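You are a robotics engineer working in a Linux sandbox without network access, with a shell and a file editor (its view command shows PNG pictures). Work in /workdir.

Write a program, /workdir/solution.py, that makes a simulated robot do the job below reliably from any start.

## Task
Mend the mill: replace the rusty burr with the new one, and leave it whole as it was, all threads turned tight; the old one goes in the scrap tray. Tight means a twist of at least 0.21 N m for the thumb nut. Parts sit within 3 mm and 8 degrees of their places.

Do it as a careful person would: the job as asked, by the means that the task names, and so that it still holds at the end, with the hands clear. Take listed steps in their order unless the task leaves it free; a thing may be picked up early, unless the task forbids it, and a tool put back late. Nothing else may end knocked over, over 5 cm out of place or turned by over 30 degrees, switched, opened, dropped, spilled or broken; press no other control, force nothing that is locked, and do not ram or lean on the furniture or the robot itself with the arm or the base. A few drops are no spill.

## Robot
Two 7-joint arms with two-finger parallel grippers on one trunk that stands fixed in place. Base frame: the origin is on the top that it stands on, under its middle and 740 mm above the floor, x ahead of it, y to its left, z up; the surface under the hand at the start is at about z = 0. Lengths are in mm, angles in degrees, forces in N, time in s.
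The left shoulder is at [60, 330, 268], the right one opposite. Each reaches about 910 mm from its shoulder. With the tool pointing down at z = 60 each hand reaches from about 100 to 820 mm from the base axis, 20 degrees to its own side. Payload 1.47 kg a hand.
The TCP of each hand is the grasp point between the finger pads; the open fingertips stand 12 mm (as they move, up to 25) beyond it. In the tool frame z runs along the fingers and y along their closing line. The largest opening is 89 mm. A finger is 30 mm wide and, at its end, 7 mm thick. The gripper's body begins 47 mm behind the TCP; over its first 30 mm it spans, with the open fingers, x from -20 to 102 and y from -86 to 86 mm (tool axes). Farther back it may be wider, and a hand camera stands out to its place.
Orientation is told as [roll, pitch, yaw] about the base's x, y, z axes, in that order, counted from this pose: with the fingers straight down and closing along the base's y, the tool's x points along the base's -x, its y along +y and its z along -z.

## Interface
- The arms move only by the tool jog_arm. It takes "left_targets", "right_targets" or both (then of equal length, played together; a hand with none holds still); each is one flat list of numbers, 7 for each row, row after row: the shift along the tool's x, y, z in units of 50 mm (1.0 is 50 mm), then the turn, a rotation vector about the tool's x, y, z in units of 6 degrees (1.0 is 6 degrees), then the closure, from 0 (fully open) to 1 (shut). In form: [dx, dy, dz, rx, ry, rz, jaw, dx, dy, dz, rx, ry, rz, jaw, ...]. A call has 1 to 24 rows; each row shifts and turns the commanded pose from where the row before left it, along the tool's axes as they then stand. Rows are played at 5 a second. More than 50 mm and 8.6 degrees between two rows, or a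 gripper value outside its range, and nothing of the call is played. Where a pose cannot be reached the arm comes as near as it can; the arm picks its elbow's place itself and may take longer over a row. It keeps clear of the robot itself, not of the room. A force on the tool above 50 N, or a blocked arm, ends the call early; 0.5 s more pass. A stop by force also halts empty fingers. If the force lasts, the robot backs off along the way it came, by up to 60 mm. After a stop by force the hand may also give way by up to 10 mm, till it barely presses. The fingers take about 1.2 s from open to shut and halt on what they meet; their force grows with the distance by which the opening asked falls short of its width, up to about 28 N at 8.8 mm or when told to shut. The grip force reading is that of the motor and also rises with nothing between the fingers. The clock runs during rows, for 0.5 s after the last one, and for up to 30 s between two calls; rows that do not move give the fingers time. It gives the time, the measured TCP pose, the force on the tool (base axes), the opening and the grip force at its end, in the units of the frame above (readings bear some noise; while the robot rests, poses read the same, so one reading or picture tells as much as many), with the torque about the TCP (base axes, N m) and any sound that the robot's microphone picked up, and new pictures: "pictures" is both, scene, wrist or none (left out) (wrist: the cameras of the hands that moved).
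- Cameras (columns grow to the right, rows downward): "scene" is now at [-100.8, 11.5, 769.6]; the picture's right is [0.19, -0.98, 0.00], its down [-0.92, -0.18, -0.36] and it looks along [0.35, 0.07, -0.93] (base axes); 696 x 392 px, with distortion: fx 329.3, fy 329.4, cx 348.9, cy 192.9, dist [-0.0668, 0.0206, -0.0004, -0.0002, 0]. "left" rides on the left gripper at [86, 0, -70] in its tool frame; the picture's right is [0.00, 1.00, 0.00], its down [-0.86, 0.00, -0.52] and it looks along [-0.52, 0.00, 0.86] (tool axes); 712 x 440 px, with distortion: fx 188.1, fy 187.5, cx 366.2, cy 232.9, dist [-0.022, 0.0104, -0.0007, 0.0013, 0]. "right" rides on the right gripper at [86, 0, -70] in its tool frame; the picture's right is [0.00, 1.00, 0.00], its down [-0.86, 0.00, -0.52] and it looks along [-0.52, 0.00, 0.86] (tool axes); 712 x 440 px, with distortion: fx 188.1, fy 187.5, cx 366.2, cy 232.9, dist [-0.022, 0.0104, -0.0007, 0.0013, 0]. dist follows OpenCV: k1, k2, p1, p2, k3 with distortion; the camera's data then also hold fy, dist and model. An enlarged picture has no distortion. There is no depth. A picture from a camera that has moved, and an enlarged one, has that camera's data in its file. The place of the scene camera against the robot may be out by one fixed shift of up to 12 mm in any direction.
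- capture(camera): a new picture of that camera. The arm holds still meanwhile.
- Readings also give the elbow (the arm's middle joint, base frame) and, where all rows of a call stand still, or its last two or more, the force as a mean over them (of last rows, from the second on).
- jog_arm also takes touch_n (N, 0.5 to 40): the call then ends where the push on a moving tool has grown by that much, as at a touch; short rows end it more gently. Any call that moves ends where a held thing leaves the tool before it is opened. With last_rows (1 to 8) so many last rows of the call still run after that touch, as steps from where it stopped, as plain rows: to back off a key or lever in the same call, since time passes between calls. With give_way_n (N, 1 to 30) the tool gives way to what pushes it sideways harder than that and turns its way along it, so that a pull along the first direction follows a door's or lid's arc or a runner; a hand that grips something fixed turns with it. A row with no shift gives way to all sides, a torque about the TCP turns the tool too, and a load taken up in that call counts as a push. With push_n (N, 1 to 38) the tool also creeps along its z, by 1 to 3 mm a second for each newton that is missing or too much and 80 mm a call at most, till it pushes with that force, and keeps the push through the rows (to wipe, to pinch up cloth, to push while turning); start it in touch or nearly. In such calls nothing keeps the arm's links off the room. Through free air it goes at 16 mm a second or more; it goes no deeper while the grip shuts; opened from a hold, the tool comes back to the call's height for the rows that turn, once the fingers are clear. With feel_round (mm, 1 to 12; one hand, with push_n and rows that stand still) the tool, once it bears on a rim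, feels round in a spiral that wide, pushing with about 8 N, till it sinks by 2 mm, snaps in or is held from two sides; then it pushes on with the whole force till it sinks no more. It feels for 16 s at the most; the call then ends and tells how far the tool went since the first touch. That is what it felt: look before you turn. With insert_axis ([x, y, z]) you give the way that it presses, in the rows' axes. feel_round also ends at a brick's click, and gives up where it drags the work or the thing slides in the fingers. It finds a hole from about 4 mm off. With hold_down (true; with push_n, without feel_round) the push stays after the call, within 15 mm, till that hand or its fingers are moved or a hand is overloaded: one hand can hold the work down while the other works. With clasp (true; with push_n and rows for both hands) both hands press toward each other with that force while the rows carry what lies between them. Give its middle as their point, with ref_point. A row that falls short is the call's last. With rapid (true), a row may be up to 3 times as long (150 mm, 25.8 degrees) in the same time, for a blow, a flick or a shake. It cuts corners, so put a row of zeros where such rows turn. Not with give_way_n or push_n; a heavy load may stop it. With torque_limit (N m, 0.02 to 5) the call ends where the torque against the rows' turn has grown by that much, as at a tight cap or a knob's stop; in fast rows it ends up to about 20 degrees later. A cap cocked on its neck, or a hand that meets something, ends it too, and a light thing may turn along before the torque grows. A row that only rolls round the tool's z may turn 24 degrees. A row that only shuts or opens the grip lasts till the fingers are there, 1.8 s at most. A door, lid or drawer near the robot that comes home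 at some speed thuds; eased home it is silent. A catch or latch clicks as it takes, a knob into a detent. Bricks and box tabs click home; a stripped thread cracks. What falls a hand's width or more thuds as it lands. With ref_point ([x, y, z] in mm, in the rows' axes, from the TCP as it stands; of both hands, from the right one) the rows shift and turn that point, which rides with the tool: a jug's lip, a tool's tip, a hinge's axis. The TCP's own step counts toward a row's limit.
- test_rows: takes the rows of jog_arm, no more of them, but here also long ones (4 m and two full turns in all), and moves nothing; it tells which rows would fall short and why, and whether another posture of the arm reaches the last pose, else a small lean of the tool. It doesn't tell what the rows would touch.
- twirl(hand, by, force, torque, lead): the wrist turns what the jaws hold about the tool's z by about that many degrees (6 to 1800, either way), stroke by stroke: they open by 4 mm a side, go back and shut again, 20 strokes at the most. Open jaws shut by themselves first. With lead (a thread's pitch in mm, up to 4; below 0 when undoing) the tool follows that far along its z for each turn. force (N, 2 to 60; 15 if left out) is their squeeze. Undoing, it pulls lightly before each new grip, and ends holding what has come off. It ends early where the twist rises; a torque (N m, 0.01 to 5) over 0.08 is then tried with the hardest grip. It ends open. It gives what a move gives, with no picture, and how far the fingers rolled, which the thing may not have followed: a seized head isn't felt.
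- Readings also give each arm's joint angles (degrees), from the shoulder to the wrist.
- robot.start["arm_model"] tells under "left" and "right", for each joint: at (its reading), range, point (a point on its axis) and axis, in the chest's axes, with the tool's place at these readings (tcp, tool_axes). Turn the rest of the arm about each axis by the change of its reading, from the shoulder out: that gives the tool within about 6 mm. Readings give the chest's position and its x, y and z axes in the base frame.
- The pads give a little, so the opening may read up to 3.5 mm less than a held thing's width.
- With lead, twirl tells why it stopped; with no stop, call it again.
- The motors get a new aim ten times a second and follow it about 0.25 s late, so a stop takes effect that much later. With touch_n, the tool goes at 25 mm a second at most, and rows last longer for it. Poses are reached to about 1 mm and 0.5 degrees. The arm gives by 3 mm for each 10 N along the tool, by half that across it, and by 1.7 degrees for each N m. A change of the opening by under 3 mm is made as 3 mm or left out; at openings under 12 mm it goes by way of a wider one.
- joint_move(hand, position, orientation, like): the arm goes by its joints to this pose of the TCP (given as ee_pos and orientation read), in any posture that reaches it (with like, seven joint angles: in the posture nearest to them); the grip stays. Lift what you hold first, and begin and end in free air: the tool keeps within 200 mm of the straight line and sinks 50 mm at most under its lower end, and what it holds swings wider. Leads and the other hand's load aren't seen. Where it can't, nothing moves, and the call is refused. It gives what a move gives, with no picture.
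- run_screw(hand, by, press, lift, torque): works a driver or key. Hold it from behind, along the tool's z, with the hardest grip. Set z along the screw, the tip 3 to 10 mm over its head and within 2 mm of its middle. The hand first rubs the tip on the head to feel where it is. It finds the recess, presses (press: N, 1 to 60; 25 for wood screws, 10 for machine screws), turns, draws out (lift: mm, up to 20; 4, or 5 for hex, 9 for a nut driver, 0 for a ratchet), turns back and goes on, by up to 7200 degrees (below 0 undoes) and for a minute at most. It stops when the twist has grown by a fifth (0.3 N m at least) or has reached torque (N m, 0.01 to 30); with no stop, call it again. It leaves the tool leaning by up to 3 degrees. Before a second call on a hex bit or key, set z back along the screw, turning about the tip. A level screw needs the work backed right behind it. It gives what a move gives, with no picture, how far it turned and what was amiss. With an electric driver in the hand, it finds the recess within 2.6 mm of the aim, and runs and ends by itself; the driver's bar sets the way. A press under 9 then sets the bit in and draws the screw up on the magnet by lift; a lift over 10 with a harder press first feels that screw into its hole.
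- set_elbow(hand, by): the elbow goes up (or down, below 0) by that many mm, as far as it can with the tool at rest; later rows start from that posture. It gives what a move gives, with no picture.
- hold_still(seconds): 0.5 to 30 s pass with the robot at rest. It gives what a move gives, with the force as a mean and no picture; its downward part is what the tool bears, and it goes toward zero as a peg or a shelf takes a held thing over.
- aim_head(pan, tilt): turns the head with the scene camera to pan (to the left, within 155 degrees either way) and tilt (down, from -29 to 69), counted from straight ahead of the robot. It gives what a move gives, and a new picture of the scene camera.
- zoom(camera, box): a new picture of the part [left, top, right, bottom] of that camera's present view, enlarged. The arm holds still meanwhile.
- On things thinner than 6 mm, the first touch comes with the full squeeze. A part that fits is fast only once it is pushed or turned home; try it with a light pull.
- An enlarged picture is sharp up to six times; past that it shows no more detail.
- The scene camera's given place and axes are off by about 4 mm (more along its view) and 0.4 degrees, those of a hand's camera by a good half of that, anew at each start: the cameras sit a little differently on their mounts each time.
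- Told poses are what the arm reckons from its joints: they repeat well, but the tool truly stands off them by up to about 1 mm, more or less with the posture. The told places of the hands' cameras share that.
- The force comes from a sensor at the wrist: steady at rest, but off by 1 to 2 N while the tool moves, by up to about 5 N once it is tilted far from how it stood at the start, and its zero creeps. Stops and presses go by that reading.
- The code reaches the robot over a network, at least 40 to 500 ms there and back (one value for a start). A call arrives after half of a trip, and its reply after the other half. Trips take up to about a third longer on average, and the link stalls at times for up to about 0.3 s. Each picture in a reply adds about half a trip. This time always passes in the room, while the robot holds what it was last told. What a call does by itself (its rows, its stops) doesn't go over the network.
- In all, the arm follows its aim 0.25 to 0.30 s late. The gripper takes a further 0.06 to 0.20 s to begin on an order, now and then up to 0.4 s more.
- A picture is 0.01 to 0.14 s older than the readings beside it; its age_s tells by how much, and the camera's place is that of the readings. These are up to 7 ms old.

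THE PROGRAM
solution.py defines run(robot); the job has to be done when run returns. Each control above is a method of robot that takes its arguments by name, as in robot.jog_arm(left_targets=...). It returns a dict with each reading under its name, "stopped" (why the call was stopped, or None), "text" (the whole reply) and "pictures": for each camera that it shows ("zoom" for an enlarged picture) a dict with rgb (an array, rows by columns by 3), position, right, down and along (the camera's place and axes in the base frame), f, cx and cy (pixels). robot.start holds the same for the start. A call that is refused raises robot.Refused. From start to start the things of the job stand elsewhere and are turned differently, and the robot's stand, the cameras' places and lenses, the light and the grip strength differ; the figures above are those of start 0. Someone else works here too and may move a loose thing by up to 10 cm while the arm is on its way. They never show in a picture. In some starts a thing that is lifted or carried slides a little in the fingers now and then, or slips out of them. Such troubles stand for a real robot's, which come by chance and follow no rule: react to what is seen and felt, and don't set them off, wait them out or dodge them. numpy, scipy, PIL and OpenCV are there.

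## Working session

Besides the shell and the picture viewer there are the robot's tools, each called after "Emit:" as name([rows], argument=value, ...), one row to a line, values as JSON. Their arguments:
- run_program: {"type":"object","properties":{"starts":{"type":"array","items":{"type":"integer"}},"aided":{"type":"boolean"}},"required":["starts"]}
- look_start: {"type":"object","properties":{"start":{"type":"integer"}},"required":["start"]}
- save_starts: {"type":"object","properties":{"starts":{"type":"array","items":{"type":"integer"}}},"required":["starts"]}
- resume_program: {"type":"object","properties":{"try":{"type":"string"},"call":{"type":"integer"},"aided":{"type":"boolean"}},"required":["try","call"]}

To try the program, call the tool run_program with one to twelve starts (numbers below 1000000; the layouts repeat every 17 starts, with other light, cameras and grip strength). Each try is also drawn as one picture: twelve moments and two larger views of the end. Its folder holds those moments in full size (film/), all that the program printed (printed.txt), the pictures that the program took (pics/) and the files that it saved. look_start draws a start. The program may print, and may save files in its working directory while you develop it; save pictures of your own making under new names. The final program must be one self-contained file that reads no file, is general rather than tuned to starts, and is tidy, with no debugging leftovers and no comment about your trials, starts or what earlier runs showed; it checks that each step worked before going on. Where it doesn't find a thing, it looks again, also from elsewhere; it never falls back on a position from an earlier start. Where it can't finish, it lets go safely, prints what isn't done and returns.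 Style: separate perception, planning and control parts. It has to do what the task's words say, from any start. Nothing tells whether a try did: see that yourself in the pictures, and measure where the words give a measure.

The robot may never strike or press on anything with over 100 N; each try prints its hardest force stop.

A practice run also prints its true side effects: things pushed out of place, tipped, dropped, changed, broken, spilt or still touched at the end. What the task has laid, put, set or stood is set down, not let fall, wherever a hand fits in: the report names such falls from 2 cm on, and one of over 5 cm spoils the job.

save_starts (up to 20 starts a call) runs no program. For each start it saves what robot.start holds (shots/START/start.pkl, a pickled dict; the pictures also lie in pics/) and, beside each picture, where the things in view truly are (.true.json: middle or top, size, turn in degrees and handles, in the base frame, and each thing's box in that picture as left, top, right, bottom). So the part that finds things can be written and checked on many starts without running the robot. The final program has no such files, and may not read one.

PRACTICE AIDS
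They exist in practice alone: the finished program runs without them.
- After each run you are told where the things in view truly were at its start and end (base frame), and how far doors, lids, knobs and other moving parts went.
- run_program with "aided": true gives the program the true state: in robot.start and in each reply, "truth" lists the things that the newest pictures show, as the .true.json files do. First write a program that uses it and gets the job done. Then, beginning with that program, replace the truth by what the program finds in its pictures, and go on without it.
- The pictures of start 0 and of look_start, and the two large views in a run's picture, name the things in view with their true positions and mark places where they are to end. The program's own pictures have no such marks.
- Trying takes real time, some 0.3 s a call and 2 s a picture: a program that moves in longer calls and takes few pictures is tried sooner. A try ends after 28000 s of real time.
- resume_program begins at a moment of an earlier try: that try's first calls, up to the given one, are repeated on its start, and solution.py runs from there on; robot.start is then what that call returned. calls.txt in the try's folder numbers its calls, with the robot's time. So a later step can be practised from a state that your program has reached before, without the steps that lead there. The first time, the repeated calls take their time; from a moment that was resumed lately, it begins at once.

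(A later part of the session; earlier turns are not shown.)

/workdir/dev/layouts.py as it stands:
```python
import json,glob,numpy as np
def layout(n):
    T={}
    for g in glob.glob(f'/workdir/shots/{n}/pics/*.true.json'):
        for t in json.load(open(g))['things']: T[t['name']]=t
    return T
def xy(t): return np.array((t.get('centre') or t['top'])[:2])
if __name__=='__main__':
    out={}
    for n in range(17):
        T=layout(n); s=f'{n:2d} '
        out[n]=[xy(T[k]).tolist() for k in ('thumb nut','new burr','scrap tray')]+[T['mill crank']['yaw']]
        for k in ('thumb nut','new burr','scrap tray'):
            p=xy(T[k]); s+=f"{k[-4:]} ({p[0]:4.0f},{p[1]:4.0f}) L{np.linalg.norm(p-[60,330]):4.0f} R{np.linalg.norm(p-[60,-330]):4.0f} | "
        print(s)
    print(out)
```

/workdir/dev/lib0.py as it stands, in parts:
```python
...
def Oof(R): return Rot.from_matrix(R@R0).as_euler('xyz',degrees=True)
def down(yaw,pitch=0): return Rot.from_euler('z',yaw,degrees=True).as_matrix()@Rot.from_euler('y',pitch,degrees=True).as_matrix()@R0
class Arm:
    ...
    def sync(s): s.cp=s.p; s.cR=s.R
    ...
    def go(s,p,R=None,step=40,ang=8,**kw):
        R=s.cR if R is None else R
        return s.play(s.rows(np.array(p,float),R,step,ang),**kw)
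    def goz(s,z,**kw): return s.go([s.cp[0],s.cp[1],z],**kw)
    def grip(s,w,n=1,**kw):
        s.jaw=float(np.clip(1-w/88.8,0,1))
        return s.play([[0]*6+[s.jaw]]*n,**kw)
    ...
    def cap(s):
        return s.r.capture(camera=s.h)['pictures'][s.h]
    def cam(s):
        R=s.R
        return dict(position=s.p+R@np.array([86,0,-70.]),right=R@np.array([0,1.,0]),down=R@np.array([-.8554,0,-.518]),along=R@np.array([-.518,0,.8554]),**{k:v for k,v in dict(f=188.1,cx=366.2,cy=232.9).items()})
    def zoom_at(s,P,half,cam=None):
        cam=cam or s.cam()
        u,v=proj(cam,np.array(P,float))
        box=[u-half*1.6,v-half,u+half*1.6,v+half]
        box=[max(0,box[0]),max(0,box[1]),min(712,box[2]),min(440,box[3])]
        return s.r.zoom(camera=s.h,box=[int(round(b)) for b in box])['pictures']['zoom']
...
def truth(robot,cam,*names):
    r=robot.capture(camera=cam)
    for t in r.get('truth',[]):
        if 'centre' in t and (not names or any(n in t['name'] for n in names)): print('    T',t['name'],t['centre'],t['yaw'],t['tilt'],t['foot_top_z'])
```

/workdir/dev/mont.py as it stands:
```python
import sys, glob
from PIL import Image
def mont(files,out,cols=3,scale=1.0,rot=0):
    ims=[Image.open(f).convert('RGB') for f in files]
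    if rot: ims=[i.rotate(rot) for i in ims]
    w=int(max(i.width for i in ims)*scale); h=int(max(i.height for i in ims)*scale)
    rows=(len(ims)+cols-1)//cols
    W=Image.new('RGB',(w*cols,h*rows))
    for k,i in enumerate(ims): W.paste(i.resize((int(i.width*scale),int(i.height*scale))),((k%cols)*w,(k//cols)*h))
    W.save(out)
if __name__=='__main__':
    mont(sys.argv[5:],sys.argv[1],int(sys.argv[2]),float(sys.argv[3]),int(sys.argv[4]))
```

```bash
cd /workdir && python3 - <<'E' > dev/e11.py
import sys; sys.path.insert(0,'dev')
from layouts import *
out={}
for n in range(17):
    T=layout(n); out[n]=[xy(T[k]).tolist() for k in ('thumb nut','new burr','scrap tray')]+[T['mill crank']['yaw']]
import pickle
key={n:pickle.load(open(f'/workdir/shots/{n}/start.pkl','rb'))['left_ee_pos'] for n in range(17)}
print('LAY=',out); print('KEY=',key)
E
cat >> dev/e11.py <<'E'
from scipy.optimize import least_squares
def fk(m,q,chest=np.array([0,0,268.])):
    P=np.array(m['point']+[m['tcp']],float); A=np.array(m['axis'],float); T=np.array(m['tool_axes'],float)
    for i in range(7):
        R=Rot.from_rotvec(A[i]/np.linalg.norm(A[i])*np.radians(q[i]-m['at'][i])).as_matrix()
        P[i+1:]=(P[i+1:]-P[i])@R.T+P[i]; A[i+1:]=A[i+1:]@R.T; T=T@R.T
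    return P[-1]+chest,T.T
def natural(m,p,yaw):
    sh=np.array(m['point'][0]); az=np.degrees(np.arctan2(p[1]-sh[1],p[0]-sh[0])); s=np.sign(m['axis'][0][2])
    q7=(s*(az+180-yaw)+180)%360-180
    def Q(v): return [s*az,v[0],0,v[1],0,v[2],q7]
    def res(v):
        a,R=fk(m,Q(v)); return np.r_[a-p,100*(R-down(yaw)).ravel()]
    r=least_squares(res,[0,90,90]); return [float(x) for x in Q(r.x)]
def run(robot):
    n=min(KEY,key=lambda k:np.linalg.norm(np.array(KEY[k])-robot.start['left_ee_pos']))
    mill,burr,tray,cy=LAY[n]; print('layout',n,LAY[n])
    M=robot.start['arm_model']
    def candle(h):
        q=[0,-10,0,20,0,10,0]; p,R=fk(M[h],q)
        r=robot.joint_move(hand=h,position=p.tolist(),orientation=Oof(R).tolist(),like=q)
        print(h,'candle',r['time'],r[h+'_joint angles'],r['stopped'])
        return r
    candle('left'); candle('right')
    if n==1:
        for pan in(-90,0,90): robot.aim_head(pan=pan,tilt=-15)
    robot.aim_head(pan=0,tilt=69)
    robot.zoom(camera='scene',box=[150,50,550,275])
    for h in('left','right'):
        sh=np.array(M[h]['point'][0][:2])
        for name,P,zs in(('mill',mill,(81,140,200)),('burr',burr,(55,)),('tray',tray,(59,))):
            d=np.linalg.norm(P-sh)
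            if d>690 or (name!='mill' and 300<d<600 and abs(P[0])+abs(P[1])>200): continue
            az=np.degrees(np.arctan2(P[1]-sh[1],P[0]-sh[0]))
            yaw=az+180 if np.hypot(*P)>230 and d<600 else az-90*np.sign(sh[1])
            p=np.array(P+[260. if d<630 else 200.])
            if d>630 and name!='mill': p[2]=120
            q=natural(M[h],p,yaw)
            try:
                r=robot.joint_move(hand=h,position=(p+[0,0,80 if d<600 else 0]).tolist(),orientation=[0,0,float((yaw+180)%360-180)],like=q)
            except robot.Refused as e:
                print(h,name,'refused',e); continue
            A=Arm.__new__(Arm); A.r=robot;A.h=h;A.last=r;A.jaw=0.55;A.sync()
            print(h,name,f'd={d:.0f} az={az:.0f} t',r['time'],'like',np.round(q),'got',r[h+'_joint angles'],r['stopped'])
            A.go(p); A.cap()
            for z in zs:
                s=''
                for y in range(-180,180,30):
                    q7=(y-az)%360-180; q70=(yaw-az)%360-180
                    dy=q7-q70
                    rows=[0,0,0,0,0,-dy/6,A.jaw, 0,0,(A.cp[2]-z)/50,0,0,0,A.jaw]
                    t=robot.test_rows(**{h+'_targets':[float(x) for x in rows]})['text']
                    s+=f" {y}:"+('ok' if 'every row' in t else ('B' if 'body' in t else 'O' if 'other arm' in t else 'J' if 'joint' in t else 'S' if 'stretched' in t else '?')+('p' if 'another posture' in t else ''))
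                print('   ',z,s)
            A.goz(p[2]+(80 if d<600 else 0))
        candle(h)
E
cat dev/lib0.py dev/e11.py > solution.py
```

```text
(no output)
```

Emit:
run_program(starts=[1,9])

```text
start 1: the program ran to its end; ended at 93 s after 137 calls; force stops 0; side effects: none; picture: runs/018_start1/film.png
truly, at the start (base frame, mm): new burr middle [146.0, 200.0, 20.0], turned -38.0 degrees; brass bush middle [150.0, 62.0, 74.0], turned -135.0 degrees; brass hopper middle [150.0, 62.0, 68.0], turned -135.0 degrees; notched collar middle [150.0, 62.0, 96.0], turned -135.0 degrees; mill crank middle [118.0, 30.0, 121.0], turned -135.0 degrees; thumb nut middle [150.0, 62.0, 118.0], turned -135.0 degrees; rusty burr middle [150.0, 62.0, 46.0], turned -135.0 degrees; scrap tray top [272.0, 233.0, 4.0], turned 127.0 degrees; leaflet middle [487.0, 76.0, 133.0], turned -116.0 degrees
truly, at the end (base frame, mm): new burr middle [146.0, 200.0, 20.0], turned -38.0 degrees; brass bush middle [150.0, 62.0, 74.0], turned -135.0 degrees; brass hopper middle [150.0, 62.0, 68.0], turned -135.0 degrees; notched collar middle [150.0, 62.0, 96.0], turned -135.0 degrees; mill crank middle [118.0, 30.0, 121.0], turned -135.0 degrees; thumb nut middle [150.0, 62.0, 118.0], turned -135.0 degrees; rusty burr middle [150.0, 62.0, 46.0], turned -135.0 degrees; scrap tray top [272.0, 233.0, 4.0], turned 127.0 degrees
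layout 1 [[150.0, 62.0], [146.0, 200.0], [272.0, 233.0], -135.0]
left candle 5.3 [-7.8, -9.3, 1.8, 18.6, 9.7, 10.8, -3.7] None
right candle 9.0 [1.9, -9.6, -0.3, 19.3, -2.0, 10.2, 0.4] None
left mill d=283 az=-71 t 23.2 like [ 71. -39.   0. 145.   0.  74.  90.] got [67.8, -38.2, 2.5, 131.7, 1.5, 86.6, 88.1] None
    81  -180:ok -150:ok -120:ok -90:ok -60:ok -30:ok 0:ok 30:ok 60:ok 90:ok 120:ok 150:ok
    140  -180:ok -150:ok -120:ok -90:ok -60:ok -30:ok 0:ok 30:ok 60:ok 90:ok 120:ok 150:ok
    200  -180:ok -150:ok -120:ok -90:ok -60:ok -30:ok 0:ok 30:ok 60:ok 90:ok 120:ok 150:ok
left burr d=156 az=-57 t 41.8 like [ 57. -71.   0. 158.   0.  92.   0.] got [55.0, -64.1, 0.8, 142.8, 0.5, 101.4, -1.2] None
    55  -180:Jp -150:Jp -120:Jp -90:Jp -60:B -30:Bp 0:Jp 30:Jp 60:Jp 90:Jp 120:Jp 150:Jp
left tray d=233 az=-25 t 50.6 like [ 25. -51.   0. 151.   0.  79.   0.] got [24.9, -48.0, -0.4, 136.9, -0.1, 91.3, 0.2] None
    59  -180:ok -150:ok -120:ok -90:ok -60:ok -30:ok 0:ok 30:ok 60:ok 90:ok 120:ok 150:ok
left candle 61.5 [-2.4, -9.1, 0.4, 18.2, 2.7, 11.0, -0.9] None
right mill d=402 az=77 t 65.2 like [ 77. -14.   0. 126.   0.  68.  90.] got [73.7, -14.8, 2.9, 114.0, 0.7, 80.8, 89.5] None
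    81  -180:ok -150:ok -120:ok -90:ok -60:ok -30:ok 0:ok 30:ok 60:ok 90:ok 120:ok 150:ok
    140  -180:ok -150:ok -120:ok -90:ok -60:ok -30:ok 0:ok 30:ok 60:ok 90:ok 120:ok 150:ok
    200  -180:ok -150:ok -120:ok -90:ok -60:ok -30:ok 0:ok 30:ok 60:ok 90:ok 120:ok 150:ok
right tray d=602 az=69 t 83.0 like [69. 26.  0. 77.  0. 77. 90.] got [66.9, 26.1, 3.3, 77.0, -1.5, 77.2, 90.6] None
    59  -180:ok -150:ok -120:ok -90:ok -60:ok -30:ok 0:ok 30:ok 60:ok 90:ok 120:ok 150:ok
right candle 93.1 [3.4, -10.2, -0.8, 20.1, -4.7, 9.9, 2.0] None

start 9: the program ran to its end; ended at 67 s after 102 calls; force stops 0; side effects: none; picture: runs/018_start9/film.png
truly, at the start (base frame, mm): new burr middle [249.0, 35.0, 20.0], turned 65.0 degrees; brass bush middle [212.0, -300.0, 74.0], turned -90.0 degrees; brass hopper middle [212.0, -300.0, 68.0], turned -90.0 degrees; notched collar middle [212.0, -300.0, 96.0], turned -90.0 degrees; mill crank middle [212.0, -345.0, 121.0], turned -90.0 degrees; thumb nut middle [212.0, -300.0, 118.0], turned -90.0 degrees; rusty burr middle [212.0, -300.0, 46.0], turned -90.0 degrees; scrap tray top [135.0, -113.0, 4.0], turned 147.0 degrees; leaflet middle [493.0, -260.0, 133.0], turned -100.0 degrees; scrap tray middle [135.0, -113.0, 13.0], turned 147.0 degrees
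truly, at the end (base frame, mm): new burr middle [249.0, 35.0, 20.0], turned 65.0 degrees; brass bush middle [212.0, -300.0, 74.0], turned -90.0 degrees; brass hopper middle [212.0, -300.0, 68.0], turned -90.0 degrees; notched collar middle [212.0, -300.0, 96.0], turned -90.0 degrees; mill crank middle [212.0, -345.0, 121.0], turned -90.0 degrees; thumb nut middle [212.0, -300.0, 118.0], turned -90.0 degrees; rusty burr middle [212.0, -300.0, 46.0], turned -90.0 degrees; scrap tray top [135.0, -113.0, 4.0], turned 147.0 degrees
layout 9 [[212.0, -300.0], [249.0, 35.0], [135.0, -113.0], -90.0]
left candle 4.3 [-4.6, -9.8, 1.2, 19.9, 5.1, 9.8, -1.7] None
right candle 8.7 [-1.5, -9.3, 0.4, 18.6, 2.2, 10.7, -1.0] None
left mill d=648 az=-76 t 16.4 like [76. 38.  0. 68.  0. 74. 90.] got [76.0, 37.8, 0.6, 68.3, -0.2, 73.8, 90.1] None
    81  -180:ok -150:ok -120:ok -90:ok -60:Op -30:Op 0:O 30:O 60:ok 90:ok 120:ok 150:ok
    140  -180:ok -150:ok -120:ok -90:ok -60:Op -30:Op 0:O 30:O 60:ok 90:ok 120:ok 150:ok
    200  -180:ok -150:ok -120:ok -90:ok -60:Op -30:O 0:O 30:O 60:ok 90:ok 120:ok 150:ok
left candle 35.5 [-0.3, -12.5, 0.1, 24.6, 0.7, 7.9, -0.7] None
right mill d=155 az=11 t 39.2 like [ 11. -71.   0. 158.   0.  93.   0.] got [10.2, -64.2, 0.5, 142.7, 0.3, 101.6, -0.8] None
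    81  -180:ok -150:ok -120:ok -90:ok -60:ok -30:ok 0:B 30:B 60:Jp 90:ok 120:ok 150:ok
    140  -180:ok -150:ok -120:ok -90:ok -60:ok -30:ok 0:B 30:Bp 60:ok 90:ok 120:ok 150:ok
    200  -180:ok -150:ok -120:ok -90:ok -60:ok -30:ok 0:B 30:B 60:ok 90:ok 120:ok 150:ok
right tray d=230 az=71 t 56.6 like [ 71. -52.   0. 152.   0.  80.  90.] got [67.1, -48.9, 2.1, 137.2, 1.8, 91.7, 87.7] None
    59  -180:ok -150:ok -120:ok -90:ok -60:ok -30:ok 0:ok 30:ok 60:ok 90:ok 120:ok 150:ok
right candle 67.2 [2.4, -9.7, -0.7, 19.6, -2.9, 10.0, 1.4] None
```

```bash
cd /workdir && ls runs/018_start1/pics/*.png runs/018_start9/pics/*.png; python3 dev/mont.py /tmp/a.png 3 0.92 0 runs/018_start1/pics/*.png; python3 dev/mont.py /tmp/b.png 3 0.92 0 runs/018_start9/pics/*.png
```

```text
runs/018_start1/pics/000_left.png
runs/018_start1/pics/000_right.png
runs/018_start1/pics/000_scene.png
runs/018_start1/pics/004_scene.png
runs/018_start1/pics/005_scene.png
runs/018_start1/pics/006_scene.png
runs/018_start1/pics/007_scene.png
runs/018_start1/pics/008_zoom.png
runs/018_start1/pics/012_left.png
runs/018_start1/pics/055_left.png
runs/018_start1/pics/073_left.png
runs/018_start1/pics/092_right.png
runs/018_start1/pics/135_right.png
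runs/018_start9/pics/000_left.png
runs/018_start9/pics/000_right.png
runs/018_start9/pics/000_scene.png
runs/018_start9/pics/004_scene.png
runs/018_start9/pics/005_zoom.png
runs/018_start9/pics/009_left.png
runs/018_start9/pics/053_right.png
runs/018_start9/pics/097_right.png
```

View /tmp/a.png

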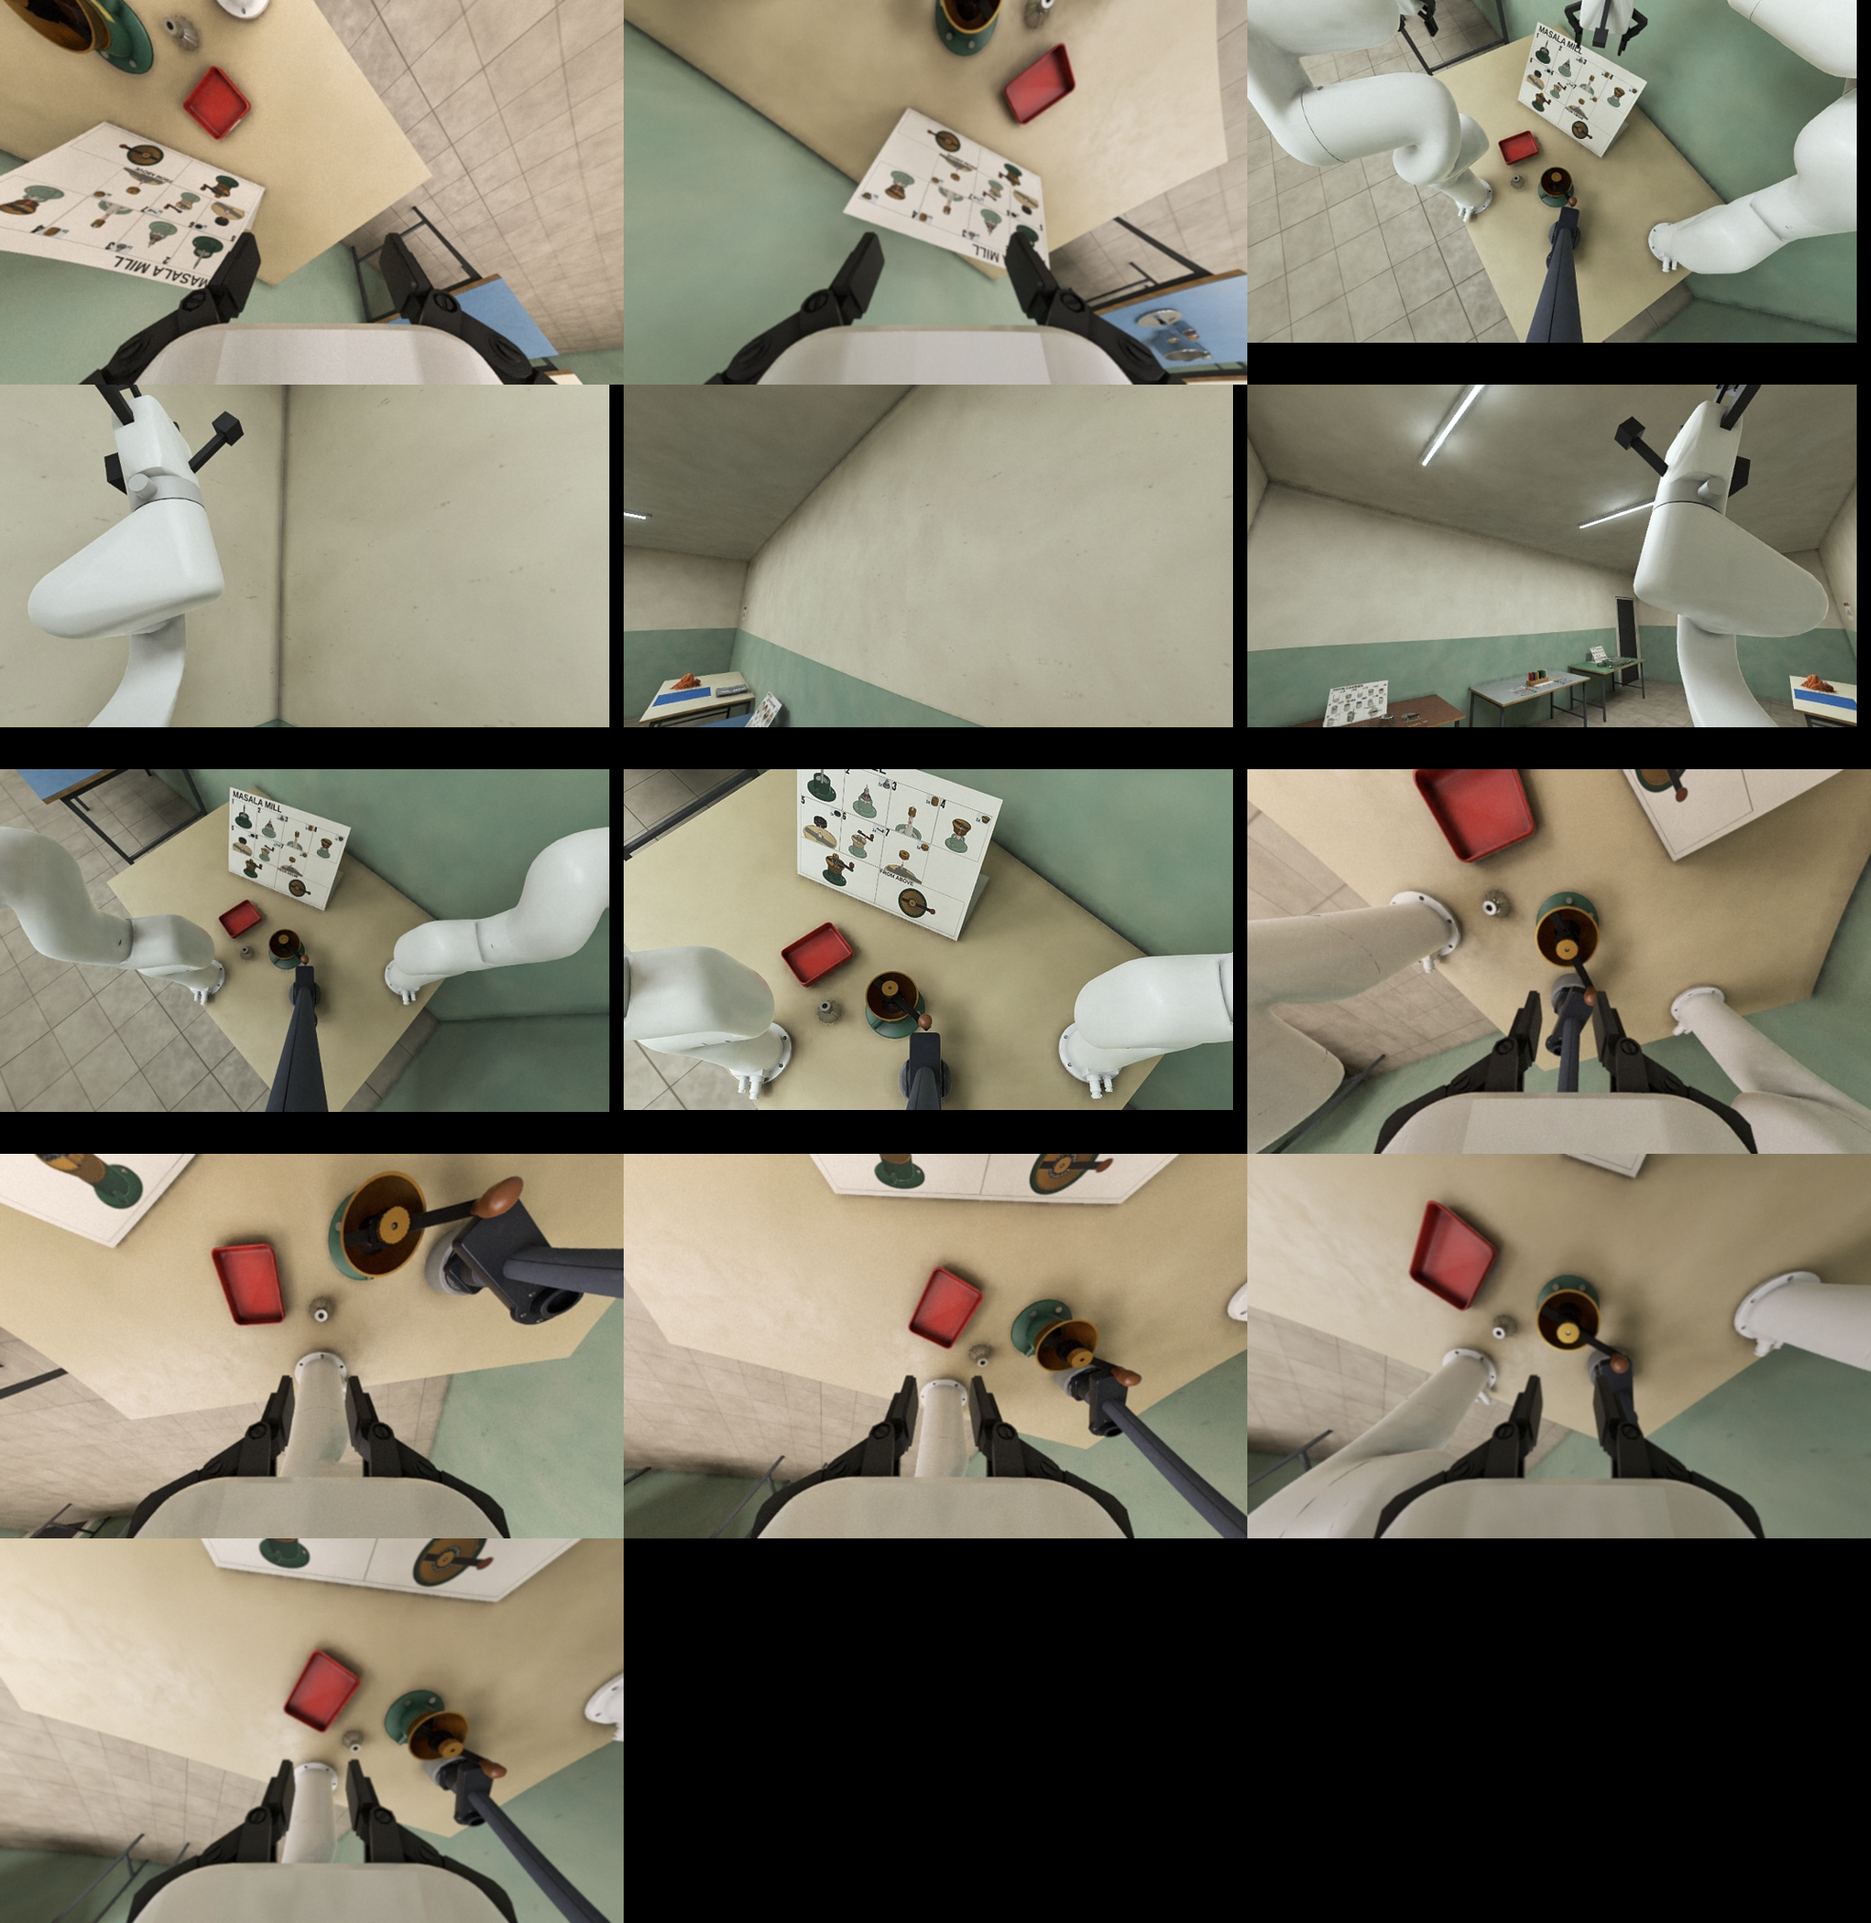

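View /tmp/b.png

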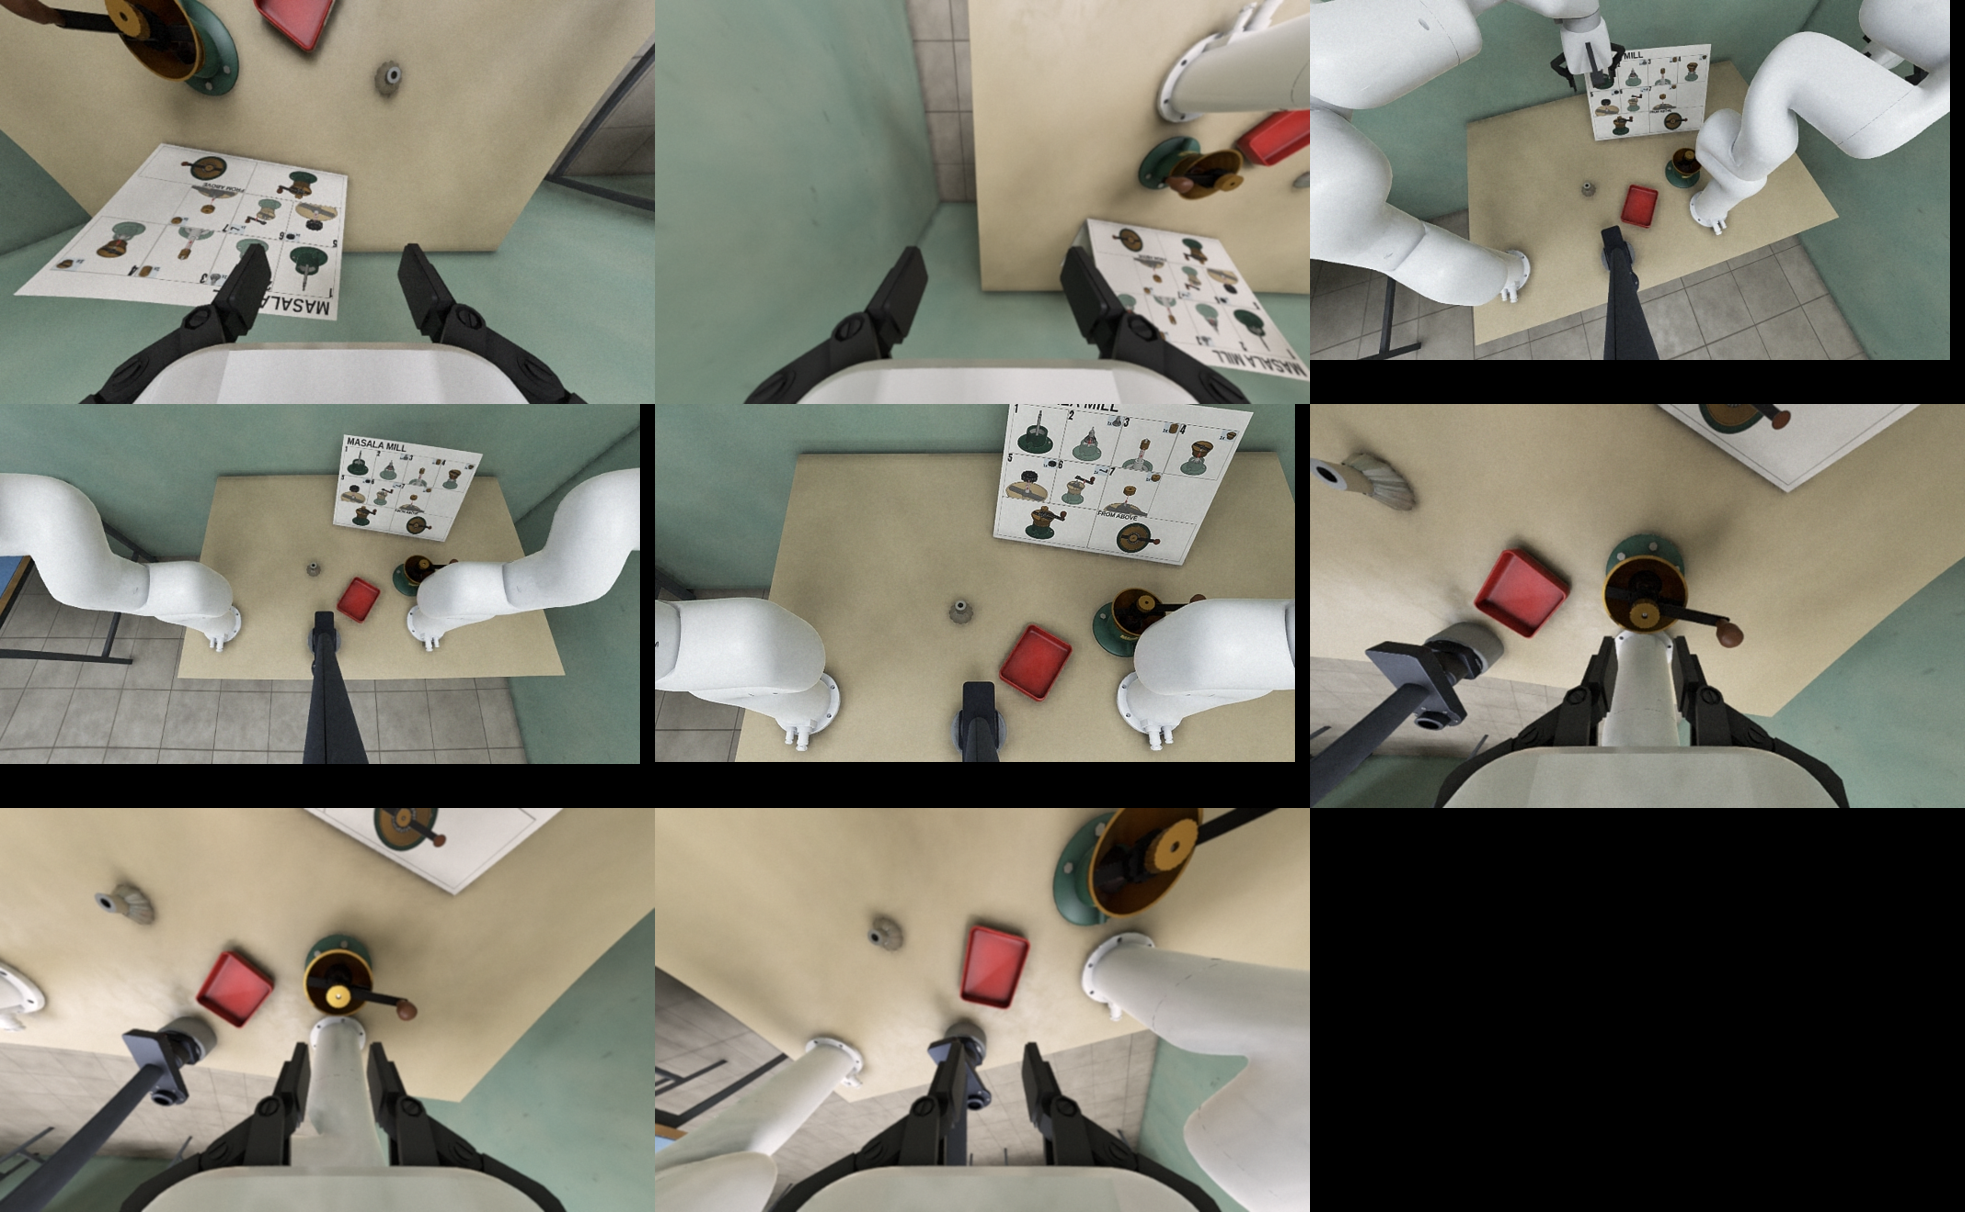

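```bash
cd /workdir
cat runs/008_start0/pics/103_zoom.json; echo; cat runs/018_start1/pics/012_left.json; echo; ls runs/018_start1 runs/008_start0 runs/008_start0/pics | head -40; grep -n "T " runs/008_start0/printed.txt | cut -c1-200
```

```text
{"position": [258.4, 124.2, 97.7], "right": [1.0, 0.0027, 0.0016], "down": [0.0015, -0.8553, 0.5181], "along": [0.0028, -0.5181, -0.8553], "f": 585.4, "cx": 351.4, "cy": 84.5, "age_s": 0.022}
{"position": [232.2, 88.3, 330.6], "right": [0.3146, -0.9492, -0.0007], "down": [-0.8124, -0.2696, 0.5171], "along": [-0.4911, -0.1621, -0.8559], "f": 188.1, "cx": 366.2, "cy": 232.9, "fy": 187.5, "dist": [-0.022, 0.0104, -0.0007, 0.0013, 0], "model": "radial", "age_s": 0.014}
runs/008_start0:
calls.txt
film
film.png
pics
printed.txt
solution.py

runs/008_start0/pics:
056_zoom.json
056_zoom.png
063_zoom.json
063_zoom.png
069_zoom.json
069_zoom.png
070_left.json
070_left.png
075_left.json
075_left.png
076_zoom.json
076_zoom.png
079_zoom.json
079_zoom.png
081_zoom.json
081_zoom.png
083_zoom.json
083_zoom.png
090_zoom.json
090_zoom.png
095_zoom.json
095_zoom.png
096_left.json
096_left.png
102_left.json
102_left.png
103_zoom.json
103_zoom.png
106_zoom.json
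106_zoom.png
108_zoom.json
1:[285.6] at crank: p [212.0, -100.4, 127.4] o [-0.3, 0.0, -90.0] F [-0.4, 0.1, 0.1] T [-0.02, -0.06, 0.01] w 36.0 g 0.1 
2:[287.2] grip: p [212.0, -100.3, 127.4] o [-0.3, 0.0, -90.0] F [-0.4, 0.3, 0.1] T [-0.02, -0.06, 0.01] w 22.0 g 27.9 
3:[288.2] up: p [212.0, -100.1, 129.5] o [-0.3, 0.0, -90.0] F [-0.5, -1.7, -3.7] T [0.0, -0.05, 0.01] w 22.0 g 27.8 
4:[289.2] up: p [212.9, -100.3, 136.4] o [-0.3, 0.1, -90.0] F [-0.5, 0.0, -1.0] T [0.04, -0.07, 0.01] w 22.0 g 27.7 
5:[290.6] up: p [212.3, -99.6, 148.2] o [-0.3, 0.1, -90.0] F [-0.5, -0.1, -0.8] T [0.06, -0.06, 0.01] w 22.0 g 27.6 
6:[291.9] up: p [212.2, -99.7, 162.5] o [-0.3, 0.1, -90.0] F [-0.6, -0.1, -1.0] T [0.06, -0.08, 0.02] w 22.0 g 28.0 
7:    T mill crank [212.0, -147.0, 151.0] -90.0 11 [120.0, 182.0]
8:[298.2] set: p [330.3, -99.1, 40.4] o [-0.3, 0.2, -90.0] F [-0.8, -0.1, -1.0] T [0.06, -0.12, 0.02] w 22.0 g 27.9 STOP stopped in row 15 (left hand): the force on the tool changed by as much as was 
9:    T mill crank [330.0, -143.0, 21.0] -90.0 0 [0.0, 41.0]
10:[313.1] at collar: p [211.3, -100.7, 118.5] o [0.1, -0.4, -89.9] F [-0.5, -0.2, -0.2] T [0.02, -0.08, 0.02] w 51.5 g 0.0 
11:[314.7] grip: p [211.4, -100.6, 118.6] o [0.1, -0.4, -89.9] F [-0.6, -0.3, 0.2] T [0.05, -0.07, 0.02] w 38.0 g 27.6 
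12:[315.7] up: p [211.1, -100.5, 121.0] o [0.1, -0.4, -89.9] F [-0.6, -0.5, -0.6] T [0.05, -0.12, 0.02] w 38.0 g 27.3 
13:[316.7] up: p [211.4, -100.4, 125.8] o [0.1, -0.4, -89.9] F [-0.4, -0.2, -0.6] T [0.01, -0.08, 0.02] w 38.0 g 27.2 
14:[318.3] up: p [211.1, -100.5, 138.5] o [0.1, -0.4, -89.9] F [-0.6, -0.3, -0.7] T [0.04, -0.08, 0.02] w 38.0 g 27.2 
15:[320.0] up: p [211.7, -100.9, 163.3] o [0.1, 0.0, -89.9] F [-0.5, -0.4, -0.8] T [0.05, -0.07, 0.02] w 38.0 g 27.5 
16:    T notched collar [212.0, -100.0, 141.0] -89.0 0 [136.0, 146.0]
17:[327.9] set: p [259.0, 38.6, 27.5] o [0.0, -0.1, -89.9] F [-0.7, -0.3, 0.2] T [-0.02, -0.1, 0.02] w 38.0 g 27.3 STOP stopped in row 21 (left hand): the force on the tool changed by as much as was a
18:    T notched collar [259.0, 40.0, 5.0] -89.0 0 [0.0, 10.0]
19:[341.8] at hopper: p [212.3, -99.3, 107.1] o [0.0, -0.1, -89.9] F [-0.5, -0.1, -0.1] T [0.0, -0.06, 0.02] w 34.0 g 0.1 
20:[343.3] grip: p [212.3, -99.3, 107.0] o [0.0, -0.1, -90.0] F [-0.7, 0.1, 0.3] T [-0.02, -0.08, 0.01] w 22.0 g 27.7 
21:[344.2] up: p [212.5, -99.0, 109.6] o [0.0, -0.1, -89.9] F [-0.5, -0.2, -1.5] T [0.02, -0.07, 0.02] w 22.0 g 27.7 
22:[345.3] up: p [212.3, -99.3, 115.3] o [0.1, -0.2, -89.9] F [-0.6, -0.3, -1.5] T [0.04, -0.08, 0.02] w 22.0 g 28.5 
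23:[346.7] up: p [212.3, -99.5, 127.3] o [0.0, -0.2, -89.9] F [-0.5, -0.1, -1.4] T [0.0, -0.08, 0.02] w 22.0 g 27.6 
24:[350.1] up: p [212.2, -99.3, 197.9] o [0.0, -0.1, -89.9] F [-0.4, -0.1, -1.7] T [0.01, -0.05, 0.01] w 22.0 g 28.3 
25:    T brass hopper [212.0, -100.0, 158.0] -90.0 0 [135.0, 182.0]
26:[357.9] set: p [150.8, -219.9, 62.9] o [0.1, -0.2, -90.0] F [-1.1, -0.8, 0.1] T [0.03, -0.11, 0.0] w 22.0 g 27.8 STOP stopped in row 21 (left hand): the force on the tool changed by as much as was 
27:    T brass hopper [151.0, -221.0, 24.0] -90.0 0 [0.0, 47.0]
28:[371.9] at bush: p [211.8, -99.5, 93.1] o [0.1, 0.0, -90.0] F [-0.5, -0.4, 0.5] T [0.05, -0.07, 0.02] w 34.5 g 0.1 
29:[373.5] grip: p [211.8, -99.5, 93.1] o [0.1, 0.0, -90.0] F [-0.5, -0.4, 0.5] T [0.06, -0.06, 0.02] w 18.8 g 28.2 
30:[374.5] up: p [211.8, -99.2, 96.4] o [0.1, 0.0, -90.0] F [-0.6, -0.3, 0.1] T [0.04, -0.09, 0.02] w 18.8 g 28.7 
31:[375.5] up: p [211.5, -99.5, 101.4] o [0.1, 0.0, -90.0] F [-0.2, -0.4, 0.0] T [0.06, -0.04, 0.01] w 18.8 g 27.9 
32:[377.0] up: p [211.8, -99.9, 113.6] o [0.1, 0.0, -90.0] F [-0.2, 0.1, 0.1] T [0.03, -0.07, 0.01] w 18.8 g 27.9 
33:[379.6] up: p [211.7, -99.9, 163.2] o [0.1, 0.0, -90.0] F [-0.5, -0.4, 0.1] T [0.06, -0.08, 0.01] w 18.8 g 28.1 
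34:    T brass bush [212.0, -101.0, 143.0] -90.0 0 [136.0, 151.0]
35:[387.4] set: p [200.0, 40.4, 27.2] o [0.1, 0.0, -90.0] F [-0.3, -0.3, 0.6] T [0.05, -0.07, 0.02] w 18.8 g 27.7 STOP stopped in row 22 (left hand): the force on the tool changed by as much as was as
36:    T brass bush [200.0, 40.0, 8.0] -90.0 0 [0.0, 15.0]
37:[402.0] at rusty: p [211.7, -100.2, 81.4] o [0.1, 0.1, -90.0] F [-0.3, -0.4, 0.5] T [0.05, -0.06, 0.01] w 32.8 g 0.1 
38:[403.6] grip: p [211.8, -100.2, 81.4] o [0.1, 0.1, -90.0] F [-0.2, -0.2, 0.4] T [0.06, -0.04, 0.02] w 22.0 g 27.8 
39:[404.6] up: p [211.7, -100.1, 83.8] o [0.1, 0.1, -90.0] F [-0.4, -0.2, -1.3] T [0.02, -0.07, 0.01] w 22.0 g 28.0 
40:[405.6] up: p [211.8, -100.3, 89.1] o [0.1, 0.1, -90.0] F [-0.6, -0.2, -1.7] T [0.03, -0.09, 0.01] w 22.0 g 27.5 
41:[407.1] up: p [212.2, -99.6, 101.5] o [0.1, 0.0, -90.0] F [-0.5, -0.3, -1.5] T [0.03, -0.06, 0.01] w 22.0 g 28.2 
42:[411.3] up: p [212.4, -100.2, 191.2] o [0.1, 0.0, -90.0] F [-0.4, -0.1, -1.4] T [0.01, -0.07, 0.01] w 22.0 g 27.4 
43:    T rusty burr [212.0, -100.0, 156.0] -90.0 0 [136.0, 176.0]
44:[419.6] set: p [246.2, 166.9, 59.2] o [0.1, 0.1, -90.0] F [-0.8, -0.2, 0.8] T [0.04, -0.1, -0.01] w 22.0 g 27.5 STOP stopped in row 20 (left hand): the force on the tool changed by as much as was a
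45:    T rusty burr [246.0, 167.0, 24.0] -90.0 0 [4.0, 44.0]
```

```bash
cd /workdir && cat > dev/e12.py <<'E'
def run(robot):
    L=Arm(robot,'left')
    L.goz(200); L.grip(60)
    def zoom(P,half):
        c=L.cam(); d=(np.array(P,float)-c['position'])@c['along']
        L.zoom_at(P,max(37,188*half/d))
    for name,xy,top,half in (('nut',[330,0],16,25),('collar',[259,40],10,28),('bush',[200,40],15,25),('burr',[105,-14],40,40),('crank',[330,-143],9,70),('hopper',[151,-221],47,65),('housing',[212,-100],47,65)):
        z=100 if name!='housing' else 160
        yaw=-90 if name!='burr' else -135
        R=down(yaw)
        L.go(xy+[200],R); L.goz(z); zoom(xy+[top/2],half); print(name,'oblique',L.p)
        L.goz(200)
        p=np.array(xy+[200.])-R@np.array([86,0,0.]); 
        L.go(p); 
        if name in('nut','collar'): pass
        zoom(xy+[top],half); print(name,'nadir',L.p)
    truth(robot,'left')
E
cat dev/lib0.py dev/e12.py > solution.py
```

```text
(no output)
```

Emit:
resume_program(try="008_start0", call=172, aided=true)

```text
start 0: the program ran to its end; ended at 476 s after 45 calls; force stops 0; side effects: none; picture: runs/019_start0/film.png
truly, at the start (base frame, mm): new burr middle [105.0, -14.0, 20.0], turned -28.0 degrees; brass hopper middle [212.0, -100.0, 68.0], turned -90.0 degrees; notched collar middle [212.0, -100.0, 96.0], turned -90.0 degrees; mill crank middle [212.0, -145.0, 121.0], turned -90.0 degrees; thumb nut middle [212.0, -100.0, 118.0], turned -90.0 degrees; rusty burr middle [212.0, -100.0, 46.0], turned -90.0 degrees; scrap tray top [247.0, 167.0, 4.0], turned 88.0 degrees; leaflet middle [512.0, -68.0, 133.0], turned -92.0 degrees; scrap tray middle [247.0, 167.0, 13.0], turned 88.0 degrees
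truly, at the end (base frame, mm): new burr middle [105.0, -14.0, 20.0], turned -28.0 degrees; brass bush middle [200.0, 40.0, 8.0], turned -90.0 degrees; brass hopper middle [151.0, -221.0, 24.0], turned -90.0 degrees; notched collar middle [259.0, 40.0, 5.0], turned -89.0 degrees; mill crank middle [330.0, -143.0, 21.0], turned -90.0 degrees; thumb nut middle [330.0, 0.0, 8.0], turned 177.0 degrees; rusty burr middle [246.0, 167.0, 24.0], turned -90.0 degrees; scrap tray top [247.0, 167.0, 4.0], turned 88.0 degrees; leaflet middle [512.0, -68.0, 133.0], turned -92.0 degrees; scrap tray middle [247.0, 167.0, 13.0], turned 88.0 degrees
nut oblique [ 3.288e+02 -1.000e-01  9.930e+01]
nut nadir [330.1 -85.7 199.7]
collar oblique [258.8  40.5 100.2]
collar nadir [259.4 -46.2 199.6]
bush oblique [199.2  39.3 100.4]
bush nadir [199.7 -46.1 200. ]
burr oblique [104.5 -13.3  99.8]
burr nadir [ 44.1 -76.  199.7]
crank oblique [ 329.7 -143.2   99.4]
crank nadir [ 329.7 -229.2  199.4]
hopper oblique [ 151.  -221.2   99.6]
hopper nadir [ 150.9 -253.   199.8]
housing oblique [211.9 -45.6 159.9]
housing nadir [ 212.1 -132.   199.7]
    T new burr [105.0, -14.0, 20.0] -28.0 0 [0.0, 40.0]
    T brass bush [200.0, 40.0, 8.0] -90.0 0 [0.0, 15.0]
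    T brass hopper [151.0, -221.0, 24.0] -90.0 0 [0.0, 47.0]
    T notched collar [259.0, 40.0, 5.0] -89.0 0 [0.0, 10.0]
    T mill crank [330.0, -143.0, 21.0] -90.0 0 [0.0, 41.0]
    T thumb nut [330.0, 0.0, 8.0] 177.0 0 [0.0, 16.0]
    T rusty burr [246.0, 167.0, 24.0] -90.0 0 [4.0, 44.0]
    T leaflet [512.0, -68.0, 133.0] -92.0 0 [0.0, 265.0]
    T scrap tray [247.0, 167.0, 13.0] 88.0 0 [0.0, 26.0]
```

```bash
cd /workdir && cat > dev/vw.py <<'E'
import numpy as np, cv2, json, glob
def load(f):
    d=json.load(open(f.replace('.png','.json')))
    d={k:(np.array(v,float) if isinstance(v,list) else v) for k,v in d.items()}
    d['rgb']=cv2.imread(f)[:,:,::-1].copy(); return d
def proj(c,P):
    d=np.asarray(P,float)-c['position']; w=d@c['along']
    x=d@c['right']/w; y=d@c['down']/w
    if 'dist' in c:
        k1,k2,p1,p2,k3=c['dist']; r2=x*x+y*y; g=1+k1*r2+k2*r2*r2+k3*r2**3
        x,y=x*g+2*p1*x*y+p2*(r2+2*x*x), y*g+p1*(r2+2*y*y)+2*p2*x*y
    return np.stack([c['f']*x+c['cx'],c.get('fy',c['f'])*y+c['cy']],-1)
def rect(c,xy,z,half,n=640,gamma=0.6,grid=5):
    t=(np.arange(n)-(n-1)/2)*2*half/n
    X,Y=np.meshgrid(xy[0]+t,xy[1]-t)
    uv=proj(c,np.stack([X,Y,np.full_like(X,z)],-1)).astype(np.float32)
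    im=cv2.remap(c['rgb'],uv[...,0],uv[...,1],cv2.INTER_CUBIC)
    im=(255*(im/255.)**gamma).astype(np.uint8)
    for k in range(-int(half//grid),int(half//grid)+1):
        u=int(round((n-1)/2+k*grid*n/2/half)); L=14 if k%2==0 else 7
        cv2.line(im,(u,0),(u,L),(255,0,0)); cv2.line(im,(0,u),(L,u),(255,0,0))
        for j in range(-int(half//grid),int(half//grid)+1):
            v=int(round((n-1)/2+j*grid*n/2/half)); cv2.circle(im,(u,v),1 if (k or j) else 3,(0,255,255),-1)
    return im
def sheet(ims,cols,out):
    h=max(i.shape[0] for i in ims); w=max(i.shape[1] for i in ims); rows=-(-len(ims)//cols)
    W=np.zeros((h*rows,w*cols,3),np.uint8)
    for k,i in enumerate(ims): W[k//cols*h:k//cols*h+i.shape[0],k%cols*w:k%cols*w+i.shape[1]]=i
    cv2.imwrite(out,W[:,:,::-1])
E
python3 - <<'E'
import sys; sys.path.insert(0,'/workdir/dev')
from vw import *
F=sorted(glob.glob('/workdir/runs/019_start0/pics/*zoom.png')); print(len(F))
S=[([330,0],16,22),([259,40],10,24),([200,40],15,20),([105,-14],40,36),([330,-143],9,64),([151,-221],47,60),([212,-100],47,62)]
ims=[]
for k,(xy,z,h) in enumerate(S[:4]):
    ims+= [rect(load(F[2*k+1]),xy,z,h,480)]
for k,(xy,z,h) in enumerate(S[:4]):
    ims+= [rect(load(F[2*k]),xy,z,h,480)]
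sheet(ims,4,'/tmp/a.png')
ims=[]
for k in (4,5,6): ims+=[rect(load(F[2*k+1]),*S[k],640)]
for k in (4,5,6): ims+=[rect(load(F[2*k]),*S[k],640)]
sheet(ims,3,'/tmp/b.png')
E
```

```text
14
```

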